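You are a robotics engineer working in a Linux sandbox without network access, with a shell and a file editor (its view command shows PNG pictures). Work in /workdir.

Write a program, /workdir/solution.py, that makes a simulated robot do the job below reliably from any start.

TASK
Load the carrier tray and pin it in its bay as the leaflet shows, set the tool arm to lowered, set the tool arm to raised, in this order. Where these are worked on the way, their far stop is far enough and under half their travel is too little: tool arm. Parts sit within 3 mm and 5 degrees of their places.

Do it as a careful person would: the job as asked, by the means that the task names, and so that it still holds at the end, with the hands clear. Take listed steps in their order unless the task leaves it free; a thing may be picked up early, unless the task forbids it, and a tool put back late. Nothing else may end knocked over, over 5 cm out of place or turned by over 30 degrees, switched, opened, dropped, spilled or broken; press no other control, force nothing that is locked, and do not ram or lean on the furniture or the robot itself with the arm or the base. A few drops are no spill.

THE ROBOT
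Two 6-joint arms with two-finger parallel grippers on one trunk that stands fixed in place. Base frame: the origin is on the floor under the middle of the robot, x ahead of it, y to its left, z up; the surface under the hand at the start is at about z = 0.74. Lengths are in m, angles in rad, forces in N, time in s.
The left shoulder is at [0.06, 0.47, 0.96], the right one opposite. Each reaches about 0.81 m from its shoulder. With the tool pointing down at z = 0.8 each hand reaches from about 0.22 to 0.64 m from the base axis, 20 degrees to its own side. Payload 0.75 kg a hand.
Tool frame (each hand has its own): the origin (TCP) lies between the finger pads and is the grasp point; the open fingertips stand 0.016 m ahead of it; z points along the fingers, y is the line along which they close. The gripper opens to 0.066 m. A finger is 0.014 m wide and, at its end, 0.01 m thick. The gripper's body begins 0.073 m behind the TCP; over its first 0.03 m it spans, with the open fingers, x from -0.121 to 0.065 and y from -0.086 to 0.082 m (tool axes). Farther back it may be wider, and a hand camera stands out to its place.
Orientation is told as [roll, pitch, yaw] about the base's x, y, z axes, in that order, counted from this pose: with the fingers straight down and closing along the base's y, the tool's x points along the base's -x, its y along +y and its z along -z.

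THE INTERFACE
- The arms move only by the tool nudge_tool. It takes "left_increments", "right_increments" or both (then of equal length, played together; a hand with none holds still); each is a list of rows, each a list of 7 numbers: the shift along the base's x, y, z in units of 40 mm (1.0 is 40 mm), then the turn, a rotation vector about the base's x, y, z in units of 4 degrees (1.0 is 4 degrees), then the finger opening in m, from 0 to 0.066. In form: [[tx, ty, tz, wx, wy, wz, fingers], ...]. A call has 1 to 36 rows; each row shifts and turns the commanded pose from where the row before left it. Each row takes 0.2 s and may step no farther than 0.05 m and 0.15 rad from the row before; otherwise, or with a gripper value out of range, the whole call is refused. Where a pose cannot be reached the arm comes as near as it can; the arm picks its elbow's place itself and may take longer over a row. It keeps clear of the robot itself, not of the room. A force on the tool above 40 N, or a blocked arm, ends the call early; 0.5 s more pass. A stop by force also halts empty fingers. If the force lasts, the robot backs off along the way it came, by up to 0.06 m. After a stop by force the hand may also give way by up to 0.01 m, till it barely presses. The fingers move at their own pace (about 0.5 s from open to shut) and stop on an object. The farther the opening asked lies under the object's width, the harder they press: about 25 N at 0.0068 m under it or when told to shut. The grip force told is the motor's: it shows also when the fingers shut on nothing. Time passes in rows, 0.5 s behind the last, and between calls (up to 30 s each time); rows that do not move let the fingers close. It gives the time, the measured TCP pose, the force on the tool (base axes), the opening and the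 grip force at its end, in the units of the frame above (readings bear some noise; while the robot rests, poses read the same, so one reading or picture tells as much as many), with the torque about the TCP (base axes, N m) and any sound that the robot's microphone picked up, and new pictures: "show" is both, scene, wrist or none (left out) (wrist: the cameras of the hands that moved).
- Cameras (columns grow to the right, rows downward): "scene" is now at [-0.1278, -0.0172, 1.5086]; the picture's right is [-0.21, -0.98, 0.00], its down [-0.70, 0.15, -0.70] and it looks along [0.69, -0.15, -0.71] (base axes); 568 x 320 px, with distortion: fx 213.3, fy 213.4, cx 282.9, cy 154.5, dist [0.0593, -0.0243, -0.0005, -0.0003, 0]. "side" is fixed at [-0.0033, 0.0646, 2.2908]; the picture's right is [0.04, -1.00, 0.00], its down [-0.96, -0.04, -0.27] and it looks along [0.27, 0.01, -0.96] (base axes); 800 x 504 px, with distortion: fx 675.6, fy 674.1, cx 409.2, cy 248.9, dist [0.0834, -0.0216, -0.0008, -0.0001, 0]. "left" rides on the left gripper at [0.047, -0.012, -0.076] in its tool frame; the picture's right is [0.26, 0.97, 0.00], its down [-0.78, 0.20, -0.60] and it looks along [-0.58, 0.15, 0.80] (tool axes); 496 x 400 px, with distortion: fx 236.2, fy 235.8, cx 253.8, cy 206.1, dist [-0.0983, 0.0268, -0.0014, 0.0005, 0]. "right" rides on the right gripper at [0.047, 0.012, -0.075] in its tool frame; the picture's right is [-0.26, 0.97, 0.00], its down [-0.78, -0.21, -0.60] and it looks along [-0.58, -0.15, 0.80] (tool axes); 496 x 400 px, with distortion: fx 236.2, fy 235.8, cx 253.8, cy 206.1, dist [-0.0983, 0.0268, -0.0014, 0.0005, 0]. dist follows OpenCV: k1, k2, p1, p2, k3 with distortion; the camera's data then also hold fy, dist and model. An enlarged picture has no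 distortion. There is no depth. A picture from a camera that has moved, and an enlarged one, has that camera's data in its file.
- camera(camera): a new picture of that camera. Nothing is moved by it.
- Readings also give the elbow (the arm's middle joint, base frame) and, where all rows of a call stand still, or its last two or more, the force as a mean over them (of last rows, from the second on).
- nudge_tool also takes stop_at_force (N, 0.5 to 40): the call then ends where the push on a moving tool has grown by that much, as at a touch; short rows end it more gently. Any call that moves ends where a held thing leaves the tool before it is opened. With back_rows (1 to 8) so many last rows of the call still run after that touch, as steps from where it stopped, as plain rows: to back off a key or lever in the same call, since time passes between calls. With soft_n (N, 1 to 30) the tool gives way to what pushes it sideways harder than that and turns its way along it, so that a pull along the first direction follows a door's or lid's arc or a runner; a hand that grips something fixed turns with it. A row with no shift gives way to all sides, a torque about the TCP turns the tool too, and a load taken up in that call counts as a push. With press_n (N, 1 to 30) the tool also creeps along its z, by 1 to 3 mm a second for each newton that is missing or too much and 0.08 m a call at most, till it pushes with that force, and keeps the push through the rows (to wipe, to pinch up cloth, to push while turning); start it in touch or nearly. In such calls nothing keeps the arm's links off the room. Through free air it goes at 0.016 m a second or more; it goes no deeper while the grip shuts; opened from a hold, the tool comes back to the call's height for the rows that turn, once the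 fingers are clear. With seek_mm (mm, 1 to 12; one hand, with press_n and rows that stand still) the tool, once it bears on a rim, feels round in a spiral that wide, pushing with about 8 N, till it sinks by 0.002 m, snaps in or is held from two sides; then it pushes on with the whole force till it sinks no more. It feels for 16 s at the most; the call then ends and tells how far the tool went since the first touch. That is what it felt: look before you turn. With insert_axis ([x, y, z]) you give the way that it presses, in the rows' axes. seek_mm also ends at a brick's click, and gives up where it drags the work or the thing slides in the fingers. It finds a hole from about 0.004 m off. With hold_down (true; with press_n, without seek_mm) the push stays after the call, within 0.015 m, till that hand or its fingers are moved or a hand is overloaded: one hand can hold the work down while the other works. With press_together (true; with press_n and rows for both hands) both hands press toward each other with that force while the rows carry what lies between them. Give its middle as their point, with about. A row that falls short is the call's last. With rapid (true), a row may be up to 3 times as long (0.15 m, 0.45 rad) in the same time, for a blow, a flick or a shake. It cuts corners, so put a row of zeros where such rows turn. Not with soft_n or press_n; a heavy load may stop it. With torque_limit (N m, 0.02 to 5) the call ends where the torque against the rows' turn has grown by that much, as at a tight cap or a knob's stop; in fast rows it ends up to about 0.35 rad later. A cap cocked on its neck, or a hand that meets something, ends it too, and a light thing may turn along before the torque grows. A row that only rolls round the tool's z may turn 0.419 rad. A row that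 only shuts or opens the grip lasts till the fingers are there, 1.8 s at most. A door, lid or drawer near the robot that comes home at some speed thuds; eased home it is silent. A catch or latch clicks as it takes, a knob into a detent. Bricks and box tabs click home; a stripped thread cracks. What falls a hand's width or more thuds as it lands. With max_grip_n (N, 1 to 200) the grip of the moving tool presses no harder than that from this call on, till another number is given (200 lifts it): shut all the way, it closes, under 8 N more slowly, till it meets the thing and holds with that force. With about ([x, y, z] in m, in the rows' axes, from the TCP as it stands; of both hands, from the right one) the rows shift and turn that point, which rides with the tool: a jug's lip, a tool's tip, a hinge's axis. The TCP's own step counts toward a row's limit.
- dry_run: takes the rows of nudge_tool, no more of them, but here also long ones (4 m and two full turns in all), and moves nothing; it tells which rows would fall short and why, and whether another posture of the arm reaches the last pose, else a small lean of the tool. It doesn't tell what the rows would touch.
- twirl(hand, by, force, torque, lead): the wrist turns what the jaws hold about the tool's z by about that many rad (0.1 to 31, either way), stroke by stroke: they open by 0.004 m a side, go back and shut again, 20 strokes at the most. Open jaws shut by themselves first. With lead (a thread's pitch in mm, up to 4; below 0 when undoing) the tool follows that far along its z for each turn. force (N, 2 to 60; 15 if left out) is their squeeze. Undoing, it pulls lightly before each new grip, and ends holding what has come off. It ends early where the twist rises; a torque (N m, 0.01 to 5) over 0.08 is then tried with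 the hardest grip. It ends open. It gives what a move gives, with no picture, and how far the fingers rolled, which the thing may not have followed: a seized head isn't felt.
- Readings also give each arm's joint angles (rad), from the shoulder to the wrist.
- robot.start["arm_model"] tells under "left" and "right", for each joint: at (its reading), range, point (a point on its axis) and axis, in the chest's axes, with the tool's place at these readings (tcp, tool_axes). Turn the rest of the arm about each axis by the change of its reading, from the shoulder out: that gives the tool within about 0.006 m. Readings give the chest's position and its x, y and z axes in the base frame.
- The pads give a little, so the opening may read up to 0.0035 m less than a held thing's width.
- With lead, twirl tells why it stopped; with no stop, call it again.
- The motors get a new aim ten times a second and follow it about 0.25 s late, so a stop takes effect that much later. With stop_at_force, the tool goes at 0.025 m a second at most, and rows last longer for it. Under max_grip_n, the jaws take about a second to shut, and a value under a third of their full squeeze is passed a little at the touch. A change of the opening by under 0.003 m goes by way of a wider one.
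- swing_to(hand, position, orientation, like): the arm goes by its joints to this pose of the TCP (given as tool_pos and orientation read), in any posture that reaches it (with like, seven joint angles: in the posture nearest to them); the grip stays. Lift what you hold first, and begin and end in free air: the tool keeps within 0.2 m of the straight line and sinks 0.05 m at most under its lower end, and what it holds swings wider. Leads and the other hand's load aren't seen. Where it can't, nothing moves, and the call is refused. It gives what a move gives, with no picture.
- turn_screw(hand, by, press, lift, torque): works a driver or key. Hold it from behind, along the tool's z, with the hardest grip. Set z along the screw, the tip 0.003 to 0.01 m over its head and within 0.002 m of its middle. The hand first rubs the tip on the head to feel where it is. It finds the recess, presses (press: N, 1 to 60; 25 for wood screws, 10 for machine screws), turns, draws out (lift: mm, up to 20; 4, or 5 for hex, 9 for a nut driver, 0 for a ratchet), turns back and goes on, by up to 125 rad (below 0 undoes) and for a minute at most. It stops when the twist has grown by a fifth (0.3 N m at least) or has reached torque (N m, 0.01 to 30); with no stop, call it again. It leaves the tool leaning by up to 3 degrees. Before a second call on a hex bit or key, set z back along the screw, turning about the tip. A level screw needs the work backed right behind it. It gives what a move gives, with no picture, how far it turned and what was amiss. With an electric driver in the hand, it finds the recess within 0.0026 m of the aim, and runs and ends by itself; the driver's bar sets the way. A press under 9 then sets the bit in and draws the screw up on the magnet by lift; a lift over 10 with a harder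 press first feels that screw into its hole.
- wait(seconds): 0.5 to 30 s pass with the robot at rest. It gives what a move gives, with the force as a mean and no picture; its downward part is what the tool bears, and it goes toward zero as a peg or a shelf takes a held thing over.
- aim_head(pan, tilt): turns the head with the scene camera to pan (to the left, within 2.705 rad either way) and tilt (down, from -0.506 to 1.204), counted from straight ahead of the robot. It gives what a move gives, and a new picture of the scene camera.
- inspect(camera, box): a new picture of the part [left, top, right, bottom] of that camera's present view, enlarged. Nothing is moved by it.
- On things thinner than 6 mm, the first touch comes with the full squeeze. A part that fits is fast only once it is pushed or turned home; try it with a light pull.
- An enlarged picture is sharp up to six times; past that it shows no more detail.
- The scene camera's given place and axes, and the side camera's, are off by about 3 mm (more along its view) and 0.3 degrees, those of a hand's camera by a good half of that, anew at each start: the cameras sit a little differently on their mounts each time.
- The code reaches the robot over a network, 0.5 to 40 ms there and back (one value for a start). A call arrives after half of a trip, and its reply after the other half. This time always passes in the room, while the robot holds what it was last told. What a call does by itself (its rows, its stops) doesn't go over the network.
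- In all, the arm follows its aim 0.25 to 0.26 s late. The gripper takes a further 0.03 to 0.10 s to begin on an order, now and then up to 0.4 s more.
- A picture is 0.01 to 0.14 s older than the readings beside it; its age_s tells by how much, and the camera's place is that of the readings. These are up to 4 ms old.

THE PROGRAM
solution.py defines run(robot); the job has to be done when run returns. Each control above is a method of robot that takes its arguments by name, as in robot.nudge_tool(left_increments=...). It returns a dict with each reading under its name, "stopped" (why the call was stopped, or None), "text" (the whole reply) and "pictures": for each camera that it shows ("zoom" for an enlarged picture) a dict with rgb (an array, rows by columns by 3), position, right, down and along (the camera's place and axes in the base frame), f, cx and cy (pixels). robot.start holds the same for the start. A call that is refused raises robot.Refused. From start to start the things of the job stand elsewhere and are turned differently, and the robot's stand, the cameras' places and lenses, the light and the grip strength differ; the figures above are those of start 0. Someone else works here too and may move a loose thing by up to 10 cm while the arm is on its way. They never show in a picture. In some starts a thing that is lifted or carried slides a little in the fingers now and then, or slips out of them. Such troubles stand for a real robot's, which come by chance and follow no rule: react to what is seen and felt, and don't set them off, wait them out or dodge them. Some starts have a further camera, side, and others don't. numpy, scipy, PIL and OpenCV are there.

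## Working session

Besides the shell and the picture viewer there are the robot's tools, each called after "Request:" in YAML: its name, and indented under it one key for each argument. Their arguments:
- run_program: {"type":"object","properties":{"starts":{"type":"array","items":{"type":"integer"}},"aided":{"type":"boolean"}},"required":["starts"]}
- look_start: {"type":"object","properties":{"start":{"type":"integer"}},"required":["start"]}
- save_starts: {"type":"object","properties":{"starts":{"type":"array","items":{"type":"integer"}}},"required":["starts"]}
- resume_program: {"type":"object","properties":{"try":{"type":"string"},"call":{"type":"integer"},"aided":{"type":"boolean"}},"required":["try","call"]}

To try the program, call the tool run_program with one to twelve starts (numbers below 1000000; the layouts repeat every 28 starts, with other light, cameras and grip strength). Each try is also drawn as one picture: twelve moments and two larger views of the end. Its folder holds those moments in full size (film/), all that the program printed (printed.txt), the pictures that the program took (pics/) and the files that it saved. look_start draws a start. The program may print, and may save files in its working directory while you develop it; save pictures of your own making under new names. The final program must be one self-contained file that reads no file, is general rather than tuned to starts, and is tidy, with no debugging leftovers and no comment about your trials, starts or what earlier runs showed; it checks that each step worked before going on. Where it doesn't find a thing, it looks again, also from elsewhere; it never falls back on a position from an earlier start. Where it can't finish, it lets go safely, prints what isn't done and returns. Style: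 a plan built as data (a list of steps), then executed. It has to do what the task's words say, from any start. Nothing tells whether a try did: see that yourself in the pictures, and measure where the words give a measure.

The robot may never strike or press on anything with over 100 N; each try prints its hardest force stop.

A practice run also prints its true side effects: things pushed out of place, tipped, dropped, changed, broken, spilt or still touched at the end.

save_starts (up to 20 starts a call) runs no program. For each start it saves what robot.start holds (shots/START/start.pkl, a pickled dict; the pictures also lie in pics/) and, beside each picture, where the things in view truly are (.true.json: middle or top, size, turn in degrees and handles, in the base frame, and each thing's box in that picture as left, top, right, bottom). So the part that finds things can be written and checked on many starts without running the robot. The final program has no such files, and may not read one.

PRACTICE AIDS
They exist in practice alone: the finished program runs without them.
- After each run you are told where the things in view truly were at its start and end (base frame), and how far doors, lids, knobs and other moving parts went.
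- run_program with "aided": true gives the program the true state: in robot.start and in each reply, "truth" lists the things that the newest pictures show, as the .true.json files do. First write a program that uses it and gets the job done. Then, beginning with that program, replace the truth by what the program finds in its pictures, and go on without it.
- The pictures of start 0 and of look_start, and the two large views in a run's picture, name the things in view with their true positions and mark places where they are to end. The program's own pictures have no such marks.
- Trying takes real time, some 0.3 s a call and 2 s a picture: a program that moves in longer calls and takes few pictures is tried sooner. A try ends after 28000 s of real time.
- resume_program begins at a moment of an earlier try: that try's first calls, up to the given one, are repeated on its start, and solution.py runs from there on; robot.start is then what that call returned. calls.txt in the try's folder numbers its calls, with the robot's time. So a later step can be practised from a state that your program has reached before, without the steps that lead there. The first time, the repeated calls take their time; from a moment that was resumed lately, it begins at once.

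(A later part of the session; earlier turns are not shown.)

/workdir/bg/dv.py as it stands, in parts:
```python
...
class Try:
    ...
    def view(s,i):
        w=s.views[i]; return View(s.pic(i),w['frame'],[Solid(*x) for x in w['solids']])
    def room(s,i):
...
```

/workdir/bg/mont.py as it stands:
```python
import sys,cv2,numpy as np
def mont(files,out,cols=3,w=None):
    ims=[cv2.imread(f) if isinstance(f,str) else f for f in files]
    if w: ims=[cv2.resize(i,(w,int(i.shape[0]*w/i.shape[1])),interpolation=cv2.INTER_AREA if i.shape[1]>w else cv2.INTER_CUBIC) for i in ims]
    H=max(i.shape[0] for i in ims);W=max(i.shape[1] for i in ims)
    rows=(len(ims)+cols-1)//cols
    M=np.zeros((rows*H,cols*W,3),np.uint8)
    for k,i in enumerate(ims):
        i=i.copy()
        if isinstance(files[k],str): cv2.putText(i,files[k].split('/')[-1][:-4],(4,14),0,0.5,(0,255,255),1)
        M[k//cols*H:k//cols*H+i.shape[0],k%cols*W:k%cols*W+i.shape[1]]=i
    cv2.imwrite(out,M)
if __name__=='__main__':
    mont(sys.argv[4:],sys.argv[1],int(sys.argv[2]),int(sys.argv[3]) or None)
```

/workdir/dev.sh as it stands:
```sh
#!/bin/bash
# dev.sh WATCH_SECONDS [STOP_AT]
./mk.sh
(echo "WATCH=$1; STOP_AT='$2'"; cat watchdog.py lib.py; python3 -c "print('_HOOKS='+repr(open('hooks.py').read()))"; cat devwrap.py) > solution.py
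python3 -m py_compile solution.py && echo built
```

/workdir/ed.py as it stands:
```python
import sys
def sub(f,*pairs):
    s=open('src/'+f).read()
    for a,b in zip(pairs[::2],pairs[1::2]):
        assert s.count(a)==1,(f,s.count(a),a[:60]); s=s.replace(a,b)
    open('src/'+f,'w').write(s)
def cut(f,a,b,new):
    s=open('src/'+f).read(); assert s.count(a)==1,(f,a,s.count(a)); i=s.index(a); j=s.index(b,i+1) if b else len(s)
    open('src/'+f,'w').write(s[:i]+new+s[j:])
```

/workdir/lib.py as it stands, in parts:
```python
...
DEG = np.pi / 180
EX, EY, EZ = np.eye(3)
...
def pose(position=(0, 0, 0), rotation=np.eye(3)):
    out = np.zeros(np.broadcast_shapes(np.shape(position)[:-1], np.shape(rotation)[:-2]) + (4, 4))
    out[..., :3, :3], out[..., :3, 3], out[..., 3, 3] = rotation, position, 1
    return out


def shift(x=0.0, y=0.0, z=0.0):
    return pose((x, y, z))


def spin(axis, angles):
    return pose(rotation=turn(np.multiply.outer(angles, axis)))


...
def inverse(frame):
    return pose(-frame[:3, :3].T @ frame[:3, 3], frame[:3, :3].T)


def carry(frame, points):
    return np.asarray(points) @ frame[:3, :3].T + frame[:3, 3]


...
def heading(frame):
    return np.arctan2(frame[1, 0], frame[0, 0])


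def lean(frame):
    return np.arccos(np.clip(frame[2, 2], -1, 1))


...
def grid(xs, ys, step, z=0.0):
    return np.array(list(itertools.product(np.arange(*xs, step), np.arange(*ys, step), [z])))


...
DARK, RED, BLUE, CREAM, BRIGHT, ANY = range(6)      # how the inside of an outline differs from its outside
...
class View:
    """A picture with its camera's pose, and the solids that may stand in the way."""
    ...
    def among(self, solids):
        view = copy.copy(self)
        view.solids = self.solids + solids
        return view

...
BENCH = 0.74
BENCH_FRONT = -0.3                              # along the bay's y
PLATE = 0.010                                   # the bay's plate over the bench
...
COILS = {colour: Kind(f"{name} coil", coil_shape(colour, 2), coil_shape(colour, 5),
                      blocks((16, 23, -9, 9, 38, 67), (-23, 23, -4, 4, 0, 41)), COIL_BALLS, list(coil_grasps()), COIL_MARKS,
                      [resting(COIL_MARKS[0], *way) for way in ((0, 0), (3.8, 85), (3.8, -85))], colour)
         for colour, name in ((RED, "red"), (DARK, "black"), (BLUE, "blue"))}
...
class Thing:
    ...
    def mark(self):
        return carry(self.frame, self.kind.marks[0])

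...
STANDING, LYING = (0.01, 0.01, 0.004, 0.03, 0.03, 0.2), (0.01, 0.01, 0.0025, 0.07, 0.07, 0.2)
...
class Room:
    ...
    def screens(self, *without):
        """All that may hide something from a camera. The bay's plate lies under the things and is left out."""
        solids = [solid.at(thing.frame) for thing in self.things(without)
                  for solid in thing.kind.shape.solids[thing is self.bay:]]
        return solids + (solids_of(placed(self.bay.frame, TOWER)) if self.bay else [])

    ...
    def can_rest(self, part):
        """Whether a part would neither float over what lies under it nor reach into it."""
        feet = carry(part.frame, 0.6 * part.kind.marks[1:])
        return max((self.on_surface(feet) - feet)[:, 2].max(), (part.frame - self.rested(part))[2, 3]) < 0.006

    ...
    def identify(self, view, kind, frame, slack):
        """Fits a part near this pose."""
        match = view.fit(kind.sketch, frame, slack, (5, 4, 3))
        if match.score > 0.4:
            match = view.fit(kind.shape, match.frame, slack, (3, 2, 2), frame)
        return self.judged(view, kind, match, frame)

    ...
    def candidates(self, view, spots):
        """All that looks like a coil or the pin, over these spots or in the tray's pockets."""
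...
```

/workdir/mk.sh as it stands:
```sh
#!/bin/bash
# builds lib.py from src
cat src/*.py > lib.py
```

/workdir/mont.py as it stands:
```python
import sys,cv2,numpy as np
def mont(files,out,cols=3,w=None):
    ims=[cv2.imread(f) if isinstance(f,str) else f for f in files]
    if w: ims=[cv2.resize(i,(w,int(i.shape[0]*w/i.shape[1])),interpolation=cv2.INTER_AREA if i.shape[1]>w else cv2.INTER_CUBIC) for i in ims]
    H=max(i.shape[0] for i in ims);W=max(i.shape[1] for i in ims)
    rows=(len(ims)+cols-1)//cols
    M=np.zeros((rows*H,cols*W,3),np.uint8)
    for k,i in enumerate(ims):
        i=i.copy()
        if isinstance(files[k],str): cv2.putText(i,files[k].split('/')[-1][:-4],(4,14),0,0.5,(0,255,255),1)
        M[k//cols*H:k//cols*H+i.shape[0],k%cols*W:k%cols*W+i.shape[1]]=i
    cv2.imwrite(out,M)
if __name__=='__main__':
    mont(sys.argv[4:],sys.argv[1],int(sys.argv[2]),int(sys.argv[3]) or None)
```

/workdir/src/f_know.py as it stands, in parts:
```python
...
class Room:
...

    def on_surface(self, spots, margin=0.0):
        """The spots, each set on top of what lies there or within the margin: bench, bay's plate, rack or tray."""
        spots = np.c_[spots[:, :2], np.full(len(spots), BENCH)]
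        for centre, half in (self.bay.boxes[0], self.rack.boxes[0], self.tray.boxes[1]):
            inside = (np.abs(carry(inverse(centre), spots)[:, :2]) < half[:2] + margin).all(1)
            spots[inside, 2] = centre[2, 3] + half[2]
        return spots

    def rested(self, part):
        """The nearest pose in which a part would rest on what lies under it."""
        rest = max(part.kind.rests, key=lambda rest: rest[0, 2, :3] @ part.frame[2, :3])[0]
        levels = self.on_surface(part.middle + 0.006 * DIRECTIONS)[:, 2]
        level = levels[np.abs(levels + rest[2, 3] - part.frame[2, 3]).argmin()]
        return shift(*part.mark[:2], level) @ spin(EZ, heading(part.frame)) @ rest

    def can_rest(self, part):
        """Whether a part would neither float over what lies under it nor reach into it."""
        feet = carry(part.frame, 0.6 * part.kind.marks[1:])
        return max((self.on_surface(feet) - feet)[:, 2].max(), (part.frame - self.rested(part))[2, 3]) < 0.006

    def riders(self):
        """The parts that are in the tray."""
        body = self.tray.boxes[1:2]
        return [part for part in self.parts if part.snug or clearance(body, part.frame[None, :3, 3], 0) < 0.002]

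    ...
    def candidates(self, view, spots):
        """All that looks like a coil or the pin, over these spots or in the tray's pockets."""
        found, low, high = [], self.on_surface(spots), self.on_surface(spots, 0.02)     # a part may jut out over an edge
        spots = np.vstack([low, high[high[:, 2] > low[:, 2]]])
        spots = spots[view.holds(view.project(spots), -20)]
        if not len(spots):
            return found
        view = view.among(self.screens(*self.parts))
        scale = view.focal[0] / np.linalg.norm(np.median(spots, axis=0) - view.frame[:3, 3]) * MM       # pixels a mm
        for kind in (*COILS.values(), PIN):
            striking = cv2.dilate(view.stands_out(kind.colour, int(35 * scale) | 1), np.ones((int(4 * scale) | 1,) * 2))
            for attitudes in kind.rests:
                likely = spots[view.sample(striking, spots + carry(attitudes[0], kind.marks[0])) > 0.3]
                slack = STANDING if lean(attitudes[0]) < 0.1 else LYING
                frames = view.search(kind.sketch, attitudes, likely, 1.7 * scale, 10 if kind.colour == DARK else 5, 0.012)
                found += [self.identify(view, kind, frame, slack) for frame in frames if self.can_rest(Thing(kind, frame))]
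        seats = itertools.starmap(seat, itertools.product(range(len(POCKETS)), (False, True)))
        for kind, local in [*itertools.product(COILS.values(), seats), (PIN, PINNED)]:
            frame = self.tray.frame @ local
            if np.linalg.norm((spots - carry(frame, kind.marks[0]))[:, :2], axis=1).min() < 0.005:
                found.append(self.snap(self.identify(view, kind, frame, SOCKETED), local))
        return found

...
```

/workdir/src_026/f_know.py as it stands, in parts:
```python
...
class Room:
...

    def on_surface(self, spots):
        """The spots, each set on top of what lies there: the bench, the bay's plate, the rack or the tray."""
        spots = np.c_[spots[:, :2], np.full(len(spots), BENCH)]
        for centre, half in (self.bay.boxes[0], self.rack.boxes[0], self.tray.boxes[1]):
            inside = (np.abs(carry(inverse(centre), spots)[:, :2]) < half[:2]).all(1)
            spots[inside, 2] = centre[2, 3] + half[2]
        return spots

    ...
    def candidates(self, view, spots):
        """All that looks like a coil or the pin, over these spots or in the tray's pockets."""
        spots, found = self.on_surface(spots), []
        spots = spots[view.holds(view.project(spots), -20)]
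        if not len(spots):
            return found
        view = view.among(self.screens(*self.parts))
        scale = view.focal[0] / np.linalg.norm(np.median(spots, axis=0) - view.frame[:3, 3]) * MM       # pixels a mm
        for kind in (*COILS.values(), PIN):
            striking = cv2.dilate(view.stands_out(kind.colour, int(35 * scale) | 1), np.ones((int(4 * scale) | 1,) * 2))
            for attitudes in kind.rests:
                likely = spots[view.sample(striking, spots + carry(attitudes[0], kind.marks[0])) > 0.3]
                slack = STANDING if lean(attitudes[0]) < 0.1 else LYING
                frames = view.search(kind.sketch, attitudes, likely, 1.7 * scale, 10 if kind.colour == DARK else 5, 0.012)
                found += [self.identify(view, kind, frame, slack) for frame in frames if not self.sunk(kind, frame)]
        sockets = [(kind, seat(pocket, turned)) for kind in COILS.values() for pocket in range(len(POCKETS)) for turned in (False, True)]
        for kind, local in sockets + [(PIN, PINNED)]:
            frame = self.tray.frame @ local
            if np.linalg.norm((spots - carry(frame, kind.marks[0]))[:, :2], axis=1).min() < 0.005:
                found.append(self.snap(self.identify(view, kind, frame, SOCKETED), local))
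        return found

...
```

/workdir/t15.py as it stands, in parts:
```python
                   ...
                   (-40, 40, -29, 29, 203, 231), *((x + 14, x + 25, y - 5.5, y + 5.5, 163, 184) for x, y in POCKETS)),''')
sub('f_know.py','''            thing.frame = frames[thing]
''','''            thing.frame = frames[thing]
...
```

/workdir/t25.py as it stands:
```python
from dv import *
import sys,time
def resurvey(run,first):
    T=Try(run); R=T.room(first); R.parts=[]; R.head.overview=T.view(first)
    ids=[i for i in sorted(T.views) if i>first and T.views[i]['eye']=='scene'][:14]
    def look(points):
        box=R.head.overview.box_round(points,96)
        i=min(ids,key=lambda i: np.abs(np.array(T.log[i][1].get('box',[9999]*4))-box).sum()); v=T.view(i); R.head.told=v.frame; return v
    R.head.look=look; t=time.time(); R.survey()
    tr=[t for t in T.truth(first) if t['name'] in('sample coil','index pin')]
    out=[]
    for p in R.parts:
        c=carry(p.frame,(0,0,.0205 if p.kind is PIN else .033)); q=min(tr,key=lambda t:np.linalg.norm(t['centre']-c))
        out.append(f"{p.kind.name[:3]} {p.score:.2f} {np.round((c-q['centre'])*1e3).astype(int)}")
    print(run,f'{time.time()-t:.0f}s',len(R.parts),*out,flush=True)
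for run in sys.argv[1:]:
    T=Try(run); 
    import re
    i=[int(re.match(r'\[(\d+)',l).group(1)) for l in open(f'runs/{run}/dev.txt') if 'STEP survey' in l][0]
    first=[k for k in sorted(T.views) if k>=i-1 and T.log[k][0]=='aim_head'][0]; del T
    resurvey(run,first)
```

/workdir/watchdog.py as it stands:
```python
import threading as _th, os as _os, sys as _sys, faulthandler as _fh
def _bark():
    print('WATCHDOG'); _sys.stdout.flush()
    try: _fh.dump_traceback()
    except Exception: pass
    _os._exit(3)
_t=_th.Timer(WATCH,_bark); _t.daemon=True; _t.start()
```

```bash
cd /workdir; cat > t26.py <<'E'
from dv import *
T=Try('027_start83'); R=T.room(55); R.parts=[]; v=T.view(55); K=COILS[RED]
F=shift(.319,-.052,.75)@spin(EZ,136*DEG)
for d in (0,180):
    f=F@spin(EZ,d*DEG); p=R.identify(v.among(R.screens()),K,f,STANDING); print(p.score,p.frame[:3,3],heading(p.frame)/DEG,R.can_rest(p),R.can_rest(Thing(K,f)), carry(inverse(R.bay.frame),p.middle))
P=carry(F,K.marks[0]); spots=P+grid((-.02,.02),(-.02,.02),.0025)
_s=View.search
def s(self,shape,att,sp,*a):
    r=_s(self,shape,att,sp,*a)
    if shape is K.sketch and lean(att[0])<.1:
        for f in r: print(f[:3,3],heading(f)/DEG,R.can_rest(Thing(K,f)))
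    return r
View.search=s
for p in R.candidates(v,spots): print(p.kind.name,round(p.score,2),p.frame[:3,3])
E
python3 t26.py
```

```text
0.8251426438436827 [ 0.32 -0.05  0.75] 135.9996354237983 True True [ 0.1  -0.24  0.04]
0.0 [ 0.32 -0.05  0.75] -44.16207487799922 True True [ 0.11 -0.23  0.04]
[ 0.32 -0.05  0.75] 132.0 True
[ 0.31 -0.06  0.74] 102.0 False
[ 0.3  -0.06  0.75] 89.99999999999999 False
[ 0.31 -0.02  0.74] -78.0 True
[ 0.3  -0.06  0.75] 66.0 False
red coil 0.83 [ 0.32 -0.05  0.75]
red coil 0.33 [ 0.31 -0.02  0.74]
red coil 0.0 [ 0.37 -0.06  0.75]
red coil 0.2 [0.29 0.   0.75]
red coil 0.26 [ 0.37 -0.07  0.75]
red coil -0.0 [ 0.34 -0.09  0.75]
black coil 0.0 [ 0.32 -0.05  0.75]
black coil 0.0 [ 0.31 -0.06  0.74]
black coil 0.0 [ 0.31 -0.06  0.74]
black coil 0.0 [ 0.31 -0.02  0.74]
black coil 0.43 [ 0.3  -0.04  0.74]
black coil 0.54 [ 0.32 -0.06  0.75]
black coil 0.32 [ 0.33 -0.08  0.75]
black coil 0.27 [ 0.34 -0.08  0.74]
black coil 0.39 [ 0.32 -0.07  0.76]
black coil 0.39 [ 0.32 -0.07  0.75]
black coil 0.29 [ 0.27 -0.    0.74]
black coil 0.27 [ 0.33 -0.08  0.75]
black coil 0.24 [ 0.34 -0.08  0.74]
black coil 0.27 [ 0.33 -0.09  0.74]
black coil 0.25 [ 0.34 -0.09  0.75]
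black coil 0.26 [ 0.35 -0.09  0.74]
black coil 0.27 [ 0.32 -0.    0.75]
black coil 0.24 [0.29 0.01 0.74]
pin 0.25 [ 0.32 -0.04  0.75]
pin 0.18 [ 0.3  -0.04  0.75]
pin 0.27 [ 0.35 -0.03  0.76]
pin 0.3 [ 0.3  -0.06  0.76]
pin 0.29 [ 0.36 -0.04  0.76]
pin 0.28 [ 0.29 -0.04  0.76]
pin 0.36 [ 0.35 -0.06  0.76]
```

```bash
cd /workdir; cat > t26.py <<'E'
from dv import *
T=Try('027_start83'); R=T.room(55); R.parts=[]; v=T.view(55); K=COILS[RED]
spots=grid((0.18,0.74),(-0.66,0.62),0.0025,BENCH); local=carry(inverse(R.bay.frame),spots); spots=spots[(local[:,1]>BENCH_FRONT)&(local[:,1]<0.16)]
tiles=np.floor((spots[:,:2]-spots[:,:2].min(0))/(0.24,0.33))@(100,1)
k=tiles[np.linalg.norm(spots-(.304,-.038,.74),axis=1).argmin()]; spots=spots[tiles==k]; print(spots.min(0),spots.max(0))
_s=View.search
def s(self,shape,att,sp,*a):
    r=_s(self,shape,att,sp,*a)
    if shape is K.sketch and lean(att[0])<.1:
        print(len(sp))
        for f in r: print(f[:3,3]*1e3,heading(f)/DEG,R.can_rest(Thing(K,f)))
    return r
View.search=s
for p in R.candidates(v,spots): 
    if p.score>.5: print(p.kind.name,round(p.score,2),p.frame[:3,3])
cv2.imwrite('pics/m.png',v.rgb[...,::-1])
E
python3 t26.py
```

```text
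[ 0.26 -0.33  0.74] [ 0.5  -0.    0.74]
289
[322.07 -53.11 740.  ] 138.0 False
[444.49 -72.95 740.  ] -174.0 True
[436.99 -72.95 750.  ] -174.0 True
[443.64 -81.06 740.  ] 162.0 True
[436.14 -81.06 750.  ] 162.0 False
black coil 0.88 [ 0.39 -0.11  0.74]
black coil 0.79 [ 0.51 -0.01  0.75]
black coil 0.75 [ 0.39 -0.11  0.74]
black coil 0.56 [ 0.39 -0.11  0.74]
black coil 0.88 [ 0.39 -0.11  0.74]
black coil 0.62 [ 0.51 -0.    0.75]
black coil 0.66 [ 0.38 -0.11  0.74]
black coil 0.51 [ 0.4  -0.11  0.74]
black coil 0.6 [ 0.39 -0.11  0.74]
pin 0.85 [ 0.44 -0.08  0.74]
pin 0.81 [ 0.42 -0.07  0.75]
pin 0.79 [ 0.48 -0.08  0.75]
```

```bash
cd /workdir; python3 - <<'E'
from ed import *
sub('f_know.py',
'''    def on_surface(self, spots, margin=0.0):
        """The spots, each set on top of what lies there or within the margin: bench, bay's plate, rack or tray."""
''','''    def on_surface(self, spots):
        """The spots, each set on top of what lies there: the bench, the bay's plate, the rack or the tray."""
''',
'''[:, :2]) < half[:2] + margin).all(1)''','''[:, :2]) < half[:2]).all(1)''',
'''        found, low, high = [], self.on_surface(spots), self.on_surface(spots, 0.02)     # a part may jut out over an edge
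        spots = np.vstack([low, high[high[:, 2] > low[:, 2]]])
''','''        spots, found = self.on_surface(spots), []
''',
'''                found += [self.identify(view, kind, frame, slack) for frame in frames if self.can_rest(Thing(kind, frame))]
''','''                found += [self.identify(view, kind, rest, slack) for frame in frames for rest in self.rests(view, kind, frame)]
''')
cut('f_know.py','    def can_rest','    def riders','''    def rests(self, view, kind, frame):
        """The poses in which a part that appears in this one neither floats over what lies under it nor reaches into it.
        One that juts out over the plate's edge stands higher than the spot under its mark."""
        sight = view.frame[:3, 3] - frame[:3, 3]
        for rest in (frame, pose(PLATE * sight / sight[2]) @ frame):
            feet = carry(rest, 0.6 * kind.marks[1:])
            if max((self.on_surface(feet) - feet)[:, 2].max(), (rest - self.rested(Thing(kind, rest)))[2, 3]) < 0.006:
                yield rest

''')
E
./mk.sh; (OMP_NUM_THREADS=1 timeout 500 python3 t25.py 027_start83 027_start58 027_start63 027_start66 027_start70 027_start74 > /tmp/a.txt 2>&1 & OMP_NUM_THREADS=1 timeout 500 python3 t25.py 027_start59 027_start108 026_start77 026_start78 026_start81 026_start82 > /tmp/b.txt 2>&1; wait); cat /tmp/a.txt /tmp/b.txt
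```

```text
027_start83 37s 7 bla 0.88 [ 1 -1 -1] red 0.87 [ 1 -2 -1] pin 0.85 [ 3 -1 -1] blu 0.84 [ 1  0 -2] red 0.82 [ 1 -1 -1] bla 0.79 [ 1  0 -1] blu 0.75 [ 1  0 -1]
027_start58 34s 7 blu 0.90 [ 5 -3 -3] bla 0.89 [ 3 -4 -3] red 0.83 [ 3 -4 -3] bla 0.81 [ 4 -3 -2] blu 0.80 [ 2 -2 -1] pin 0.76 [ 4 -1  0] red 0.68 [ 4 -2 -3]
027_start63 31s 7 bla 0.88 [-1 -3 -1] red 0.87 [ 1 -3 -2] blu 0.84 [ 0 -2 -1] pin 0.82 [ 1 -1 -1] bla 0.82 [ 0 -2 -2] red 0.78 [ 1 -2 -3] blu 0.80 [ 0 -2 -1]
027_start66 35s 7 bla 0.94 [ 3 -7 -3] bla 0.91 [ 2 -5 -1] blu 0.87 [ 5 -4 -2] pin 0.80 [ 6 -3 -1] red 0.80 [ 4 -3 -1] blu 0.80 [ 3 -4  0] red 0.81 [ 4 -4 -1]
027_start70 28s 7 bla 0.89 [-4  2 -1] blu 0.87 [-2  1 -3] bla 0.86 [-3  2 -1] blu 0.86 [-3  1 -2] pin 0.85 [-3  4 -2] red 0.84 [-3  3 -2] red 0.84 [-5  1 -2]
027_start74 29s 7 blu 0.91 [ 2  0 -1] blu 0.88 [ 3 -2 -2] red 0.87 [ 3 -3 -2] bla 0.86 [ 2  0 -1] pin 0.82 [ 2  0 -1] red 0.78 [ 0 -1  1] bla 0.61 [-4  2 -2]
027_start59 30s 7 blu 0.89 [ 3  0 -2] bla 0.86 [ 1 -1 -2] bla 0.84 [ 2 -1 -2] red 0.82 [ 3 -2 -2] red 0.79 [ 1 -1 -1] blu 0.78 [ 3 -1 -1] pin 0.74 [3 1 0]
027_start108 33s 7 bla 0.91 [ 2 -2 -3] red 0.88 [ 3 -2 -3] bla 0.88 [ 1 -3 -2] blu 0.83 [ 1 -1 -1] red 0.83 [ 0 -1  0] blu 0.83 [ 1 -1 -1] pin 0.72 [1 0 0]
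026_start77 34s 7 bla 0.89 [-1 -4 -2] pin 0.87 [-2 -3 -2] blu 0.85 [-2 -2 -2] bla 0.83 [-3 -3 -1] blu 0.82 [-3 -3 -1] red 0.82 [-2 -4 -1] red 0.80 [-3 -3  0]
026_start78 33s 7 red 0.87 [ 1  2 -3] bla 0.86 [ 2  1 -2] blu 0.85 [ 1  2 -2] red 0.83 [ 0  1 -1] bla 0.82 [ 2  0 -1] blu 0.79 [2 1 0] pin 0.78 [0 1 0]
026_start81 30s 7 red 0.93 [ 2 -5 -4] bla 0.87 [ 0 -5 -2] blu 0.84 [ 0 -3 -2] blu 0.83 [ 1 -4 -1] bla 0.83 [ 1 -3 -2] red 0.79 [ 1 -3 -2] pin 0.73 [ 1 -2 -1]
026_start82 24s 7 pin 0.90 [ 6 -3 -3] red 0.88 [ 4 -4 -3] red 0.87 [ 4 -2 -2] blu 0.86 [ 4 -3 -2] blu 0.85 [ 3 -3 -1] bla 0.82 [ 3 -4 -1] bla 0.61 [-3 -3  1]
```

```bash
cd /workdir; ./dev.sh 2700; df -h /workdir | tail -1; du -sh runs
```

```text
built
/dev/vda        252G  5.4G   76G   7% /
3.8G	runs
```

Request:
run_program:
  starts: [111,112,113,116,117,118,120,121]
  aided: true

```text
start 111: the program ran to its end; ended at 1101 s after 419 calls; force stops 0; side effects: none; picture: runs/028_start111/film.png
truly, at the start (base frame, m): carrier tray middle [0.45, 0.326, 0.758], turned 107.0 degrees; sample coil middle [0.313, -0.339, 0.773], turned -140.0 degrees; sample coil middle [0.394, -0.111, 0.773], turned 88.0 degrees; sample coil middle [0.373, 0.039, 0.783], turned 62.0 degrees; sample coil middle [0.58, -0.176, 0.773], turned -21.0 degrees; sample coil middle [0.318, -0.052, 0.783], turned 136.0 degrees; sample coil middle [0.505, -0.008, 0.783], turned 172.0 degrees; index pin middle [0.435, -0.076, 0.76], turned 149.0 degrees; tool arm middle [0.555, 0.029, 0.981], slid to 0.0 (shut 0.0, open 0.08); fourth feeler middle [0.533, 0.092, 0.913], slid to -0.0 (shut 0.0, open 0.007); fifth feeler middle [0.533, 0.031, 0.913], slid to -0.0 (shut 0.0, open 0.007)
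truly, at the end (base frame, m): carrier tray middle [0.499, 0.049, 0.768], turned -90.0 degrees; sample coil middle [0.578, 0.109, 0.795], turned -91.0 degrees; sample coil middle [0.578, 0.05, 0.795], turned -90.0 degrees; sample coil middle [0.534, 0.11, 0.795], turned -90.0 degrees; sample coil middle [0.578, -0.011, 0.795], turned -90.0 degrees; sample coil middle [0.534, 0.05, 0.795], turned -90.0 degrees; sample coil middle [0.533, -0.013, 0.795], turned -90.0 degrees; index pin middle [0.413, 0.05, 0.761], turned -175.0 degrees; tool arm middle [0.555, 0.029, 0.98], slid to 0.0007 (shut 0.0, open 0.08)
truly, parts that move: tool arm slides from 0 (shut) to 80 (open) mm: 0 at the start, 0 to 80 on the way, 0.7 at the end; fourth feeler slides from 0 (shut) to 7 (open) mm: -0 at the start, -0 to 3.2 on the way, -0 at the end; fifth feeler slides from 0 (shut) to 7 (open) mm: -0 at the start, -0 to 3.2 on the way, -0 at the end; first feeler slides from 0 (shut) to 7 (open) mm: -0 at the start, -0 to -0 on the way, -0 at the end; second feeler slides from 0 (shut) to 7 (open) mm: -0 at the start, -0 to -0 on the way, -0 at the end; sixth feeler slides from 0 (shut) to 7 (open) mm: -0 at the start, -0 to 3.2 on the way, -0 at the end; third feeler slides from 0 (shut) to 7 (open) mm: -0 at the start, -0 to -0 on the way, -0 at the end
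raise the tool arm: the tool arm doesn't come to its stop; it is 4 mm down
calls 420 real 1190 cpu 260

start 112: the program ran to its end; ended at 1059 s after 395 calls; force stops 0; side effects: none; picture: runs/028_start112/film.png
truly, at the start (base frame, m): carrier tray middle [0.461, 0.252, 0.758], turned 53.0 degrees; sample coil middle [0.231, -0.066, 0.773], turned -58.0 degrees; sample coil middle [0.468, -0.073, 0.783], turned -144.0 degrees; sample coil middle [0.447, -0.013, 0.783], turned -119.0 degrees; sample coil middle [0.353, 0.065, 0.783], turned -164.0 degrees; sample coil middle [0.35, -0.423, 0.773], turned -104.0 degrees; sample coil middle [0.36, -0.013, 0.783], turned 82.0 degrees; index pin middle [0.282, 0.123, 0.76], turned -147.0 degrees; tool arm middle [0.505, -0.021, 0.981], slid to 0.0 (shut 0.0, open 0.08); fourth feeler middle [0.483, 0.041, 0.913], slid to -0.0 (shut 0.0, open 0.007); sixth feeler middle [0.483, -0.081, 0.913], slid to -0.0 (shut 0.0, open 0.007)
truly, at the end (base frame, m): carrier tray middle [0.448, 0.0, 0.768], turned -90.0 degrees; sample coil middle [0.527, 0.06, 0.795], turned -90.0 degrees; sample coil middle [0.527, 0.0, 0.795], turned -91.0 degrees; sample coil middle [0.483, 0.062, 0.795], turned -90.0 degrees; sample coil middle [0.527, -0.062, 0.795], turned -90.0 degrees; sample coil middle [0.483, 0.001, 0.795], turned -91.0 degrees; sample coil middle [0.483, -0.061, 0.795], turned -90.0 degrees; index pin middle [0.363, 0.0, 0.761], turned 121.0 degrees; tool arm middle [0.505, -0.021, 0.981], slid to -0.0 (shut 0.0, open 0.08)
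truly, parts that move: tool arm slides from 0 (shut) to 80 (open) mm: 0 at the start, 0 to 80 on the way, -0 at the end; fourth feeler slides from 0 (shut) to 7 (open) mm: -0 at the start, -0 to 3.2 on the way, -0 at the end; sixth feeler slides from 0 (shut) to 7 (open) mm: -0 at the start, -0 to 3.2 on the way, -0 at the end; fifth feeler slides from 0 (shut) to 7 (open) mm: -0 at the start, -0 to 3.2 on the way, -0 at the end; second feeler slides from 0 (shut) to 7 (open) mm: -0 at the start, -0 to -0 on the way, -0 at the end; first feeler slides from 0 (shut) to 7 (open) mm: -0 at the start, -0 to -0 on the way, -0 at the end; third feeler slides from 0 (shut) to 7 (open) mm: -0 at the start, -0 to 3.2 on the way, -0 at the end
calls 396 real 1195 cpu 269

start 113: the program ran to its end; ended at 1155 s after 419 calls; force stops 0; side effects: none; picture: runs/028_start113/film.png
truly, at the start (base frame, m): carrier tray middle [0.462, 0.179, 0.758], turned -166.0 degrees; sample coil middle [0.323, -0.13, 0.783], turned -129.0 degrees; sample coil middle [0.259, -0.201, 0.783], turned 50.0 degrees; sample coil middle [0.283, -0.266, 0.773], turned 6.0 degrees; sample coil middle [0.486, -0.425, 0.773], turned 37.0 degrees; sample coil middle [0.46, -0.268, 0.773], turned -14.0 degrees; sample coil middle [0.539, -0.297, 0.773], turned -93.0 degrees; index pin middle [0.268, 0.025, 0.76], turned 126.0 degrees; tool arm middle [0.505, -0.121, 0.981], slid to 0.0 (shut 0.0, open 0.08)
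truly, at the end (base frame, m): carrier tray middle [0.449, -0.1, 0.768], turned -90.0 degrees; sample coil middle [0.528, -0.037, 0.795], turned -90.0 degrees; sample coil middle [0.484, -0.161, 0.795], turned -89.0 degrees; sample coil middle [0.484, -0.039, 0.795], turned -90.0 degrees; sample coil middle [0.528, -0.159, 0.795], turned -89.0 degrees; sample coil middle [0.483, -0.099, 0.795], turned -90.0 degrees; sample coil middle [0.528, -0.098, 0.795], turned -89.0 degrees; index pin middle [0.363, -0.1, 0.761], turned 10.0 degrees; tool arm middle [0.505, -0.121, 0.981], slid to -0.0 (shut 0.0, open 0.08)
truly, parts that move: tool arm slides from 0 (shut) to 80 (open) mm: 0 at the start, 0 to 80 on the way, -0 at the end; fourth feeler slides from 0 (shut) to 7 (open) mm: -0 at the start, -0 to 3.2 on the way, -0 at the end; first feeler slides from 0 (shut) to 7 (open) mm: -0 at the start, -0 to -0 on the way, -0 at the end; fifth feeler slides from 0 (shut) to 7 (open) mm: -0 at the start, -0 to 3.2 on the way, -0 at the end; sixth feeler slides from 0 (shut) to 7 (open) mm: -0 at the start, -0 to 3.2 on the way, -0 at the end; third feeler slides from 0 (shut) to 7 (open) mm: -0 at the start, -0 to 3.2 on the way, -0 at the end; second feeler slides from 0 (shut) to 7 (open) mm: -0 at the start, -0 to 3.2 on the way, -0 at the end
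calls 420 real 1260 cpu 281

start 116: the program ran to its end; ended at 1039 s after 388 calls; force stops 0; side effects: none; picture: runs/028_start116/film.png
truly, at the start (base frame, m): carrier tray middle [0.457, 0.352, 0.758], turned -18.0 degrees; sample coil middle [0.614, -0.196, 0.773], turned -124.0 degrees; sample coil middle [0.315, -0.105, 0.773], turned 1.0 degrees; sample coil middle [0.362, 0.029, 0.783], turned -42.0 degrees; sample coil middle [0.464, 0.069, 0.783], turned -104.0 degrees; sample coil middle [0.527, -0.193, 0.773], turned 99.0 degrees; sample coil middle [0.434, -0.008, 0.783], turned -28.0 degrees; index pin middle [0.418, -0.082, 0.76], turned -125.0 degrees; tool arm middle [0.555, 0.029, 0.981], slid to 0.0 (shut 0.0, open 0.08); fourth feeler middle [0.533, 0.092, 0.913], slid to -0.0 (shut 0.0, open 0.007); sixth feeler middle [0.533, -0.03, 0.913], slid to -0.0 (shut 0.0, open 0.007)
truly, at the end (base frame, m): carrier tray middle [0.499, 0.049, 0.768], turned -90.0 degrees; sample coil middle [0.534, 0.049, 0.795], turned -90.0 degrees; sample coil middle [0.534, -0.012, 0.795], turned -90.0 degrees; sample coil middle [0.578, -0.011, 0.795], turned -90.0 degrees; sample coil middle [0.534, 0.11, 0.795], turned -89.0 degrees; sample coil middle [0.578, 0.109, 0.795], turned -90.0 degrees; sample coil middle [0.577, 0.049, 0.795], turned -90.0 degrees; index pin middle [0.413, 0.05, 0.761], turned 160.0 degrees; tool arm middle [0.555, 0.029, 0.981], slid to -0.0 (shut 0.0, open 0.08)
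truly, parts that move: tool arm slides from 0 (shut) to 80 (open) mm: 0 at the start, 0 to 80 on the way, -0 at the end; fourth feeler slides from 0 (shut) to 7 (open) mm: -0 at the start, -0 to 3.2 on the way, -0 at the end; sixth feeler slides from 0 (shut) to 7 (open) mm: -0 at the start, -0 to 3.2 on the way, -0 at the end; first feeler slides from 0 (shut) to 7 (open) mm: -0 at the start, -0 to -0 on the way, -0 at the end; fifth feeler slides from 0 (shut) to 7 (open) mm: -0 at the start, -0 to 3.2 on the way, -0 at the end; third feeler slides from 0 (shut) to 7 (open) mm: -0 at the start, -0 to -0 on the way, -0 at the end; second feeler slides from 0 (shut) to 7 (open) mm: -0 at the start, -0 to -0 on the way, -0 at the end
load coil 6: the black coil doesn't sit right
calls 389 real 1200 cpu 271

start 117: the program ran to its end; ended at 1072 s after 393 calls; force stops 0; side effects: none; picture: runs/028_start117/film.png
truly, at the start (base frame, m): carrier tray middle [0.454, 0.314, 0.758], turned -78.0 degrees; sample coil middle [0.491, -0.278, 0.773], turned 157.0 degrees; sample coil middle [0.344, -0.146, 0.773], turned -116.0 degrees; sample coil middle [0.43, 0.046, 0.783], turned -168.0 degrees; sample coil middle [0.333, 0.02, 0.783], turned -173.0 degrees; sample coil middle [0.412, -0.051, 0.783], turned 123.0 degrees; sample coil middle [0.46, -0.176, 0.773], turned -43.0 degrees; index pin middle [0.387, 0.163, 0.76], turned 41.0 degrees; tool arm middle [0.505, -0.021, 0.981], slid to 0.0 (shut 0.0, open 0.08); fourth feeler middle [0.483, 0.042, 0.913], slid to -0.0 (shut 0.0, open 0.007); fifth feeler middle [0.483, -0.019, 0.913], slid to -0.0 (shut 0.0, open 0.007)
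truly, at the end (base frame, m): carrier tray middle [0.449, 0.0, 0.768], turned -90.0 degrees; sample coil middle [0.528, 0.061, 0.795], turned -90.0 degrees; sample coil middle [0.484, -0.062, 0.795], turned -90.0 degrees; sample coil middle [0.484, 0.061, 0.795], turned -90.0 degrees; sample coil middle [0.527, -0.06, 0.795], turned -90.0 degrees; sample coil middle [0.484, 0.0, 0.795], turned -90.0 degrees; sample coil middle [0.528, 0.0, 0.795], turned -90.0 degrees; index pin middle [0.363, 0.0, 0.761], turned -167.0 degrees; tool arm middle [0.505, -0.021, 0.981], slid to 0.0 (shut 0.0, open 0.08)
truly, parts that move: tool arm slides from 0 (shut) to 80 (open) mm: 0 at the start, 0 to 80 on the way, 0 at the end; fourth feeler slides from 0 (shut) to 7 (open) mm: -0 at the start, -0 to 3.2 on the way, -0 at the end; fifth feeler slides from 0 (shut) to 7 (open) mm: -0 at the start, -0 to 3.2 on the way, -0 at the end; sixth feeler slides from 0 (shut) to 7 (open) mm: -0 at the start, -0 to 3.2 on the way, -0 at the end; third feeler slides from 0 (shut) to 7 (open) mm: -0 at the start, -0 to 3.2 on the way, -0 at the end; second feeler slides from 0 (shut) to 7 (open) mm: -0 at the start, -0 to 3.2 on the way, -0 at the end; first feeler slides from 0 (shut) to 7 (open) mm: -0 at the start, -0 to 3.2 on the way, -0 at the end
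calls 394 real 1197 cpu 257

start 118: the program ran to its end; ended at 948 s after 357 calls; force stops 0; side effects: none; picture: runs/028_start118/film.png
truly, at the start (base frame, m): carrier tray middle [0.446, 0.445, 0.758], turned -162.0 degrees; sample coil middle [0.39, -0.098, 0.773], turned 11.0 degrees; sample coil middle [0.387, 0.091, 0.783], turned -127.0 degrees; sample coil middle [0.413, 0.022, 0.783], turned 4.0 degrees; sample coil middle [0.544, 0.081, 0.783], turned 164.0 degrees; sample coil middle [0.675, -0.159, 0.773], turned 153.0 degrees; sample coil middle [0.29, -0.185, 0.773], turned -102.0 degrees; index pin middle [0.484, 0.225, 0.76], turned -12.0 degrees; tool arm middle [0.555, 0.029, 0.981], slid to 0.0 (shut 0.0, open 0.08); fourth feeler middle [0.533, 0.091, 0.913], slid to -0.0 (shut 0.0, open 0.007); fifth feeler middle [0.533, 0.03, 0.913], slid to -0.0 (shut 0.0, open 0.007)
truly, at the end (base frame, m): carrier tray middle [0.499, 0.05, 0.768], turned -90.0 degrees; sample coil middle [0.534, 0.051, 0.795], turned -90.0 degrees; sample coil middle [0.578, 0.052, 0.795], turned -90.0 degrees; sample coil middle [0.578, -0.01, 0.795], turned -90.0 degrees; sample coil middle [0.534, 0.112, 0.795], turned -90.0 degrees; sample coil middle [0.577, 0.112, 0.795], turned -90.0 degrees; sample coil middle [0.534, -0.01, 0.795], turned -90.0 degrees; index pin middle [0.414, 0.05, 0.761], turned 108.0 degrees; tool arm middle [0.555, 0.029, 0.981], slid to -0.0 (shut 0.0, open 0.08)
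truly, parts that move: tool arm slides from 0 (shut) to 80 (open) mm: 0 at the start, 0 to 80 on the way, -0 at the end; fourth feeler slides from 0 (shut) to 7 (open) mm: -0 at the start, -0 to 3.2 on the way, -0 at the end; fifth feeler slides from 0 (shut) to 7 (open) mm: -0 at the start, -0 to 3.2 on the way, -0 at the end; first feeler slides from 0 (shut) to 7 (open) mm: -0 at the start, -0 to 3.2 on the way, -0 at the end; sixth feeler slides from 0 (shut) to 7 (open) mm: -0 at the start, -0 to 3.2 on the way, -0 at the end; third feeler slides from 0 (shut) to 7 (open) mm: -0 at the start, -0 to -0 on the way, -0 at the end; second feeler slides from 0 (shut) to 7 (open) mm: -0 at the start, -0 to 3.2 on the way, -0 at the end
calls 358 real 1071 cpu 224

start 120: the program ran to its end; ended at 879 s after 309 calls; force stops 0; side effects: none; picture: runs/028_start120/film.png
truly, at the start (base frame, m): carrier tray middle [0.419, 0.293, 0.758], turned 5.0 degrees; sample coil middle [0.448, -0.01, 0.783], turned -143.0 degrees; sample coil middle [0.472, 0.072, 0.783], turned 51.0 degrees; sample coil middle [0.594, -0.162, 0.773], turned 86.0 degrees; sample coil middle [0.435, -0.055, 0.783], turned -179.0 degrees; sample coil middle [0.375, 0.005, 0.783], turned 39.0 degrees; sample coil middle [0.455, -0.24, 0.773], turned 127.0 degrees; index pin middle [0.405, 0.108, 0.76], turned -178.0 degrees; tool arm middle [0.505, -0.021, 0.981], slid to 0.0 (shut 0.0, open 0.08); fourth feeler middle [0.483, 0.041, 0.913], slid to -0.0 (shut 0.0, open 0.007)
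truly, at the end (base frame, m): carrier tray middle [0.419, 0.294, 0.758], turned 5.0 degrees; sample coil middle [0.352, 0.367, 0.785], turned 6.0 degrees; sample coil middle [0.477, 0.334, 0.785], turned 5.0 degrees; sample coil middle [0.472, 0.378, 0.785], turned 5.0 degrees; sample coil middle [0.356, 0.324, 0.785], turned 5.0 degrees; sample coil middle [0.416, 0.328, 0.785], turned 5.0 degrees; sample coil middle [0.413, 0.372, 0.785], turned 5.0 degrees; index pin middle [0.405, 0.108, 0.76], turned -178.0 degrees; tool arm middle [0.505, -0.021, 0.981], slid to 0.0 (shut 0.0, open 0.08)
truly, parts that move: tool arm slides from 0 (shut) to 80 (open) mm: 0 at the start, 0 to 0 on the way, 0 at the end; fourth feeler slides from 0 (shut) to 7 (open) mm: -0 at the start, -0 to -0 on the way, -0 at the end; fifth feeler slides from 0 (shut) to 7 (open) mm: -0 at the start, -0 to -0 on the way, -0 at the end; sixth feeler slides from 0 (shut) to 7 (open) mm: -0 at the start, -0 to -0 on the way, -0 at the end; first feeler slides from 0 (shut) to 7 (open) mm: -0 at the start, -0 to -0 on the way, -0 at the end; third feeler slides from 0 (shut) to 7 (open) mm: -0 at the start, -0 to -0 on the way, -0 at the end; second feeler slides from 0 (shut) to 7 (open) mm: -0 at the start, -0 to -0 on the way, -0 at the end
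clear the tray's way: there is no way to get at what lies in the tray's way
clear the tray's way: there is no way to get at what lies in the tray's way
DEV STOP there is no way to get at what lies in the tray's way
calls 310 real 1078 cpu 261

start 121: the program ran to its end; ended at 1213 s after 465 calls; force stops 0; side effects: none; picture: runs/028_start121/film.png
truly, at the start (base frame, m): carrier tray middle [0.511, 0.467, 0.758], turned -174.0 degrees; sample coil middle [0.329, -0.356, 0.773], turned 64.0 degrees; sample coil middle [0.512, 0.003, 0.783], turned 9.0 degrees; sample coil middle [0.283, -0.227, 0.773], turned 76.0 degrees; sample coil middle [0.325, -0.112, 0.773], turned 39.0 degrees; sample coil middle [0.581, -0.166, 0.773], turned 161.0 degrees; sample coil middle [0.457, -0.102, 0.773], turned 146.0 degrees; index pin middle [0.605, 0.266, 0.75], turned -18.0 degrees; tool arm middle [0.555, 0.029, 0.981], slid to 0.0 (shut 0.0, open 0.08); fourth feeler middle [0.533, 0.092, 0.913], slid to -0.0 (shut 0.0, open 0.007); fifth feeler middle [0.533, 0.031, 0.913], slid to -0.0 (shut 0.0, open 0.007)
truly, at the end (base frame, m): carrier tray middle [0.498, 0.049, 0.768], turned -90.0 degrees; sample coil middle [0.578, 0.11, 0.795], turned -90.0 degrees; sample coil middle [0.577, 0.048, 0.795], turned -90.0 degrees; sample coil middle [0.533, 0.11, 0.795], turned -90.0 degrees; sample coil middle [0.577, -0.012, 0.795], turned -90.0 degrees; sample coil middle [0.534, 0.05, 0.795], turned -90.0 degrees; sample coil middle [0.533, -0.012, 0.795], turned -90.0 degrees; index pin middle [0.413, 0.05, 0.761], turned 145.0 degrees; tool arm middle [0.555, 0.029, 0.981], slid to 0.0 (shut 0.0, open 0.08)
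truly, parts that move: tool arm slides from 0 (shut) to 80 (open) mm: 0 at the start, 0 to 80 on the way, 0 at the end; fourth feeler slides from 0 (shut) to 7 (open) mm: -0 at the start, -0 to 3.2 on the way, -0 at the end; fifth feeler slides from 0 (shut) to 7 (open) mm: -0 at the start, -0 to 3.2 on the way, -0 at the end; first feeler slides from 0 (shut) to 7 (open) mm: -0 at the start, -0 to 3.2 on the way, -0 at the end; sixth feeler slides from 0 (shut) to 7 (open) mm: -0 at the start, -0 to 3.2 on the way, -0 at the end; third feeler slides from 0 (shut) to 7 (open) mm: -0 at the start, -0 to -0 on the way, -0 at the end; second feeler slides from 0 (shut) to 7 (open) mm: -0 at the start, -0 to 3.2 on the way, -0 at the end
bring the tray to the bay: the left arm was stopped: stopped in row 9 (left hand): the held thing left the tool; the commanded pose is now the measured one
pin the tray: the pin doesn't sit right
calls 466 real 1312 cpu 303
```

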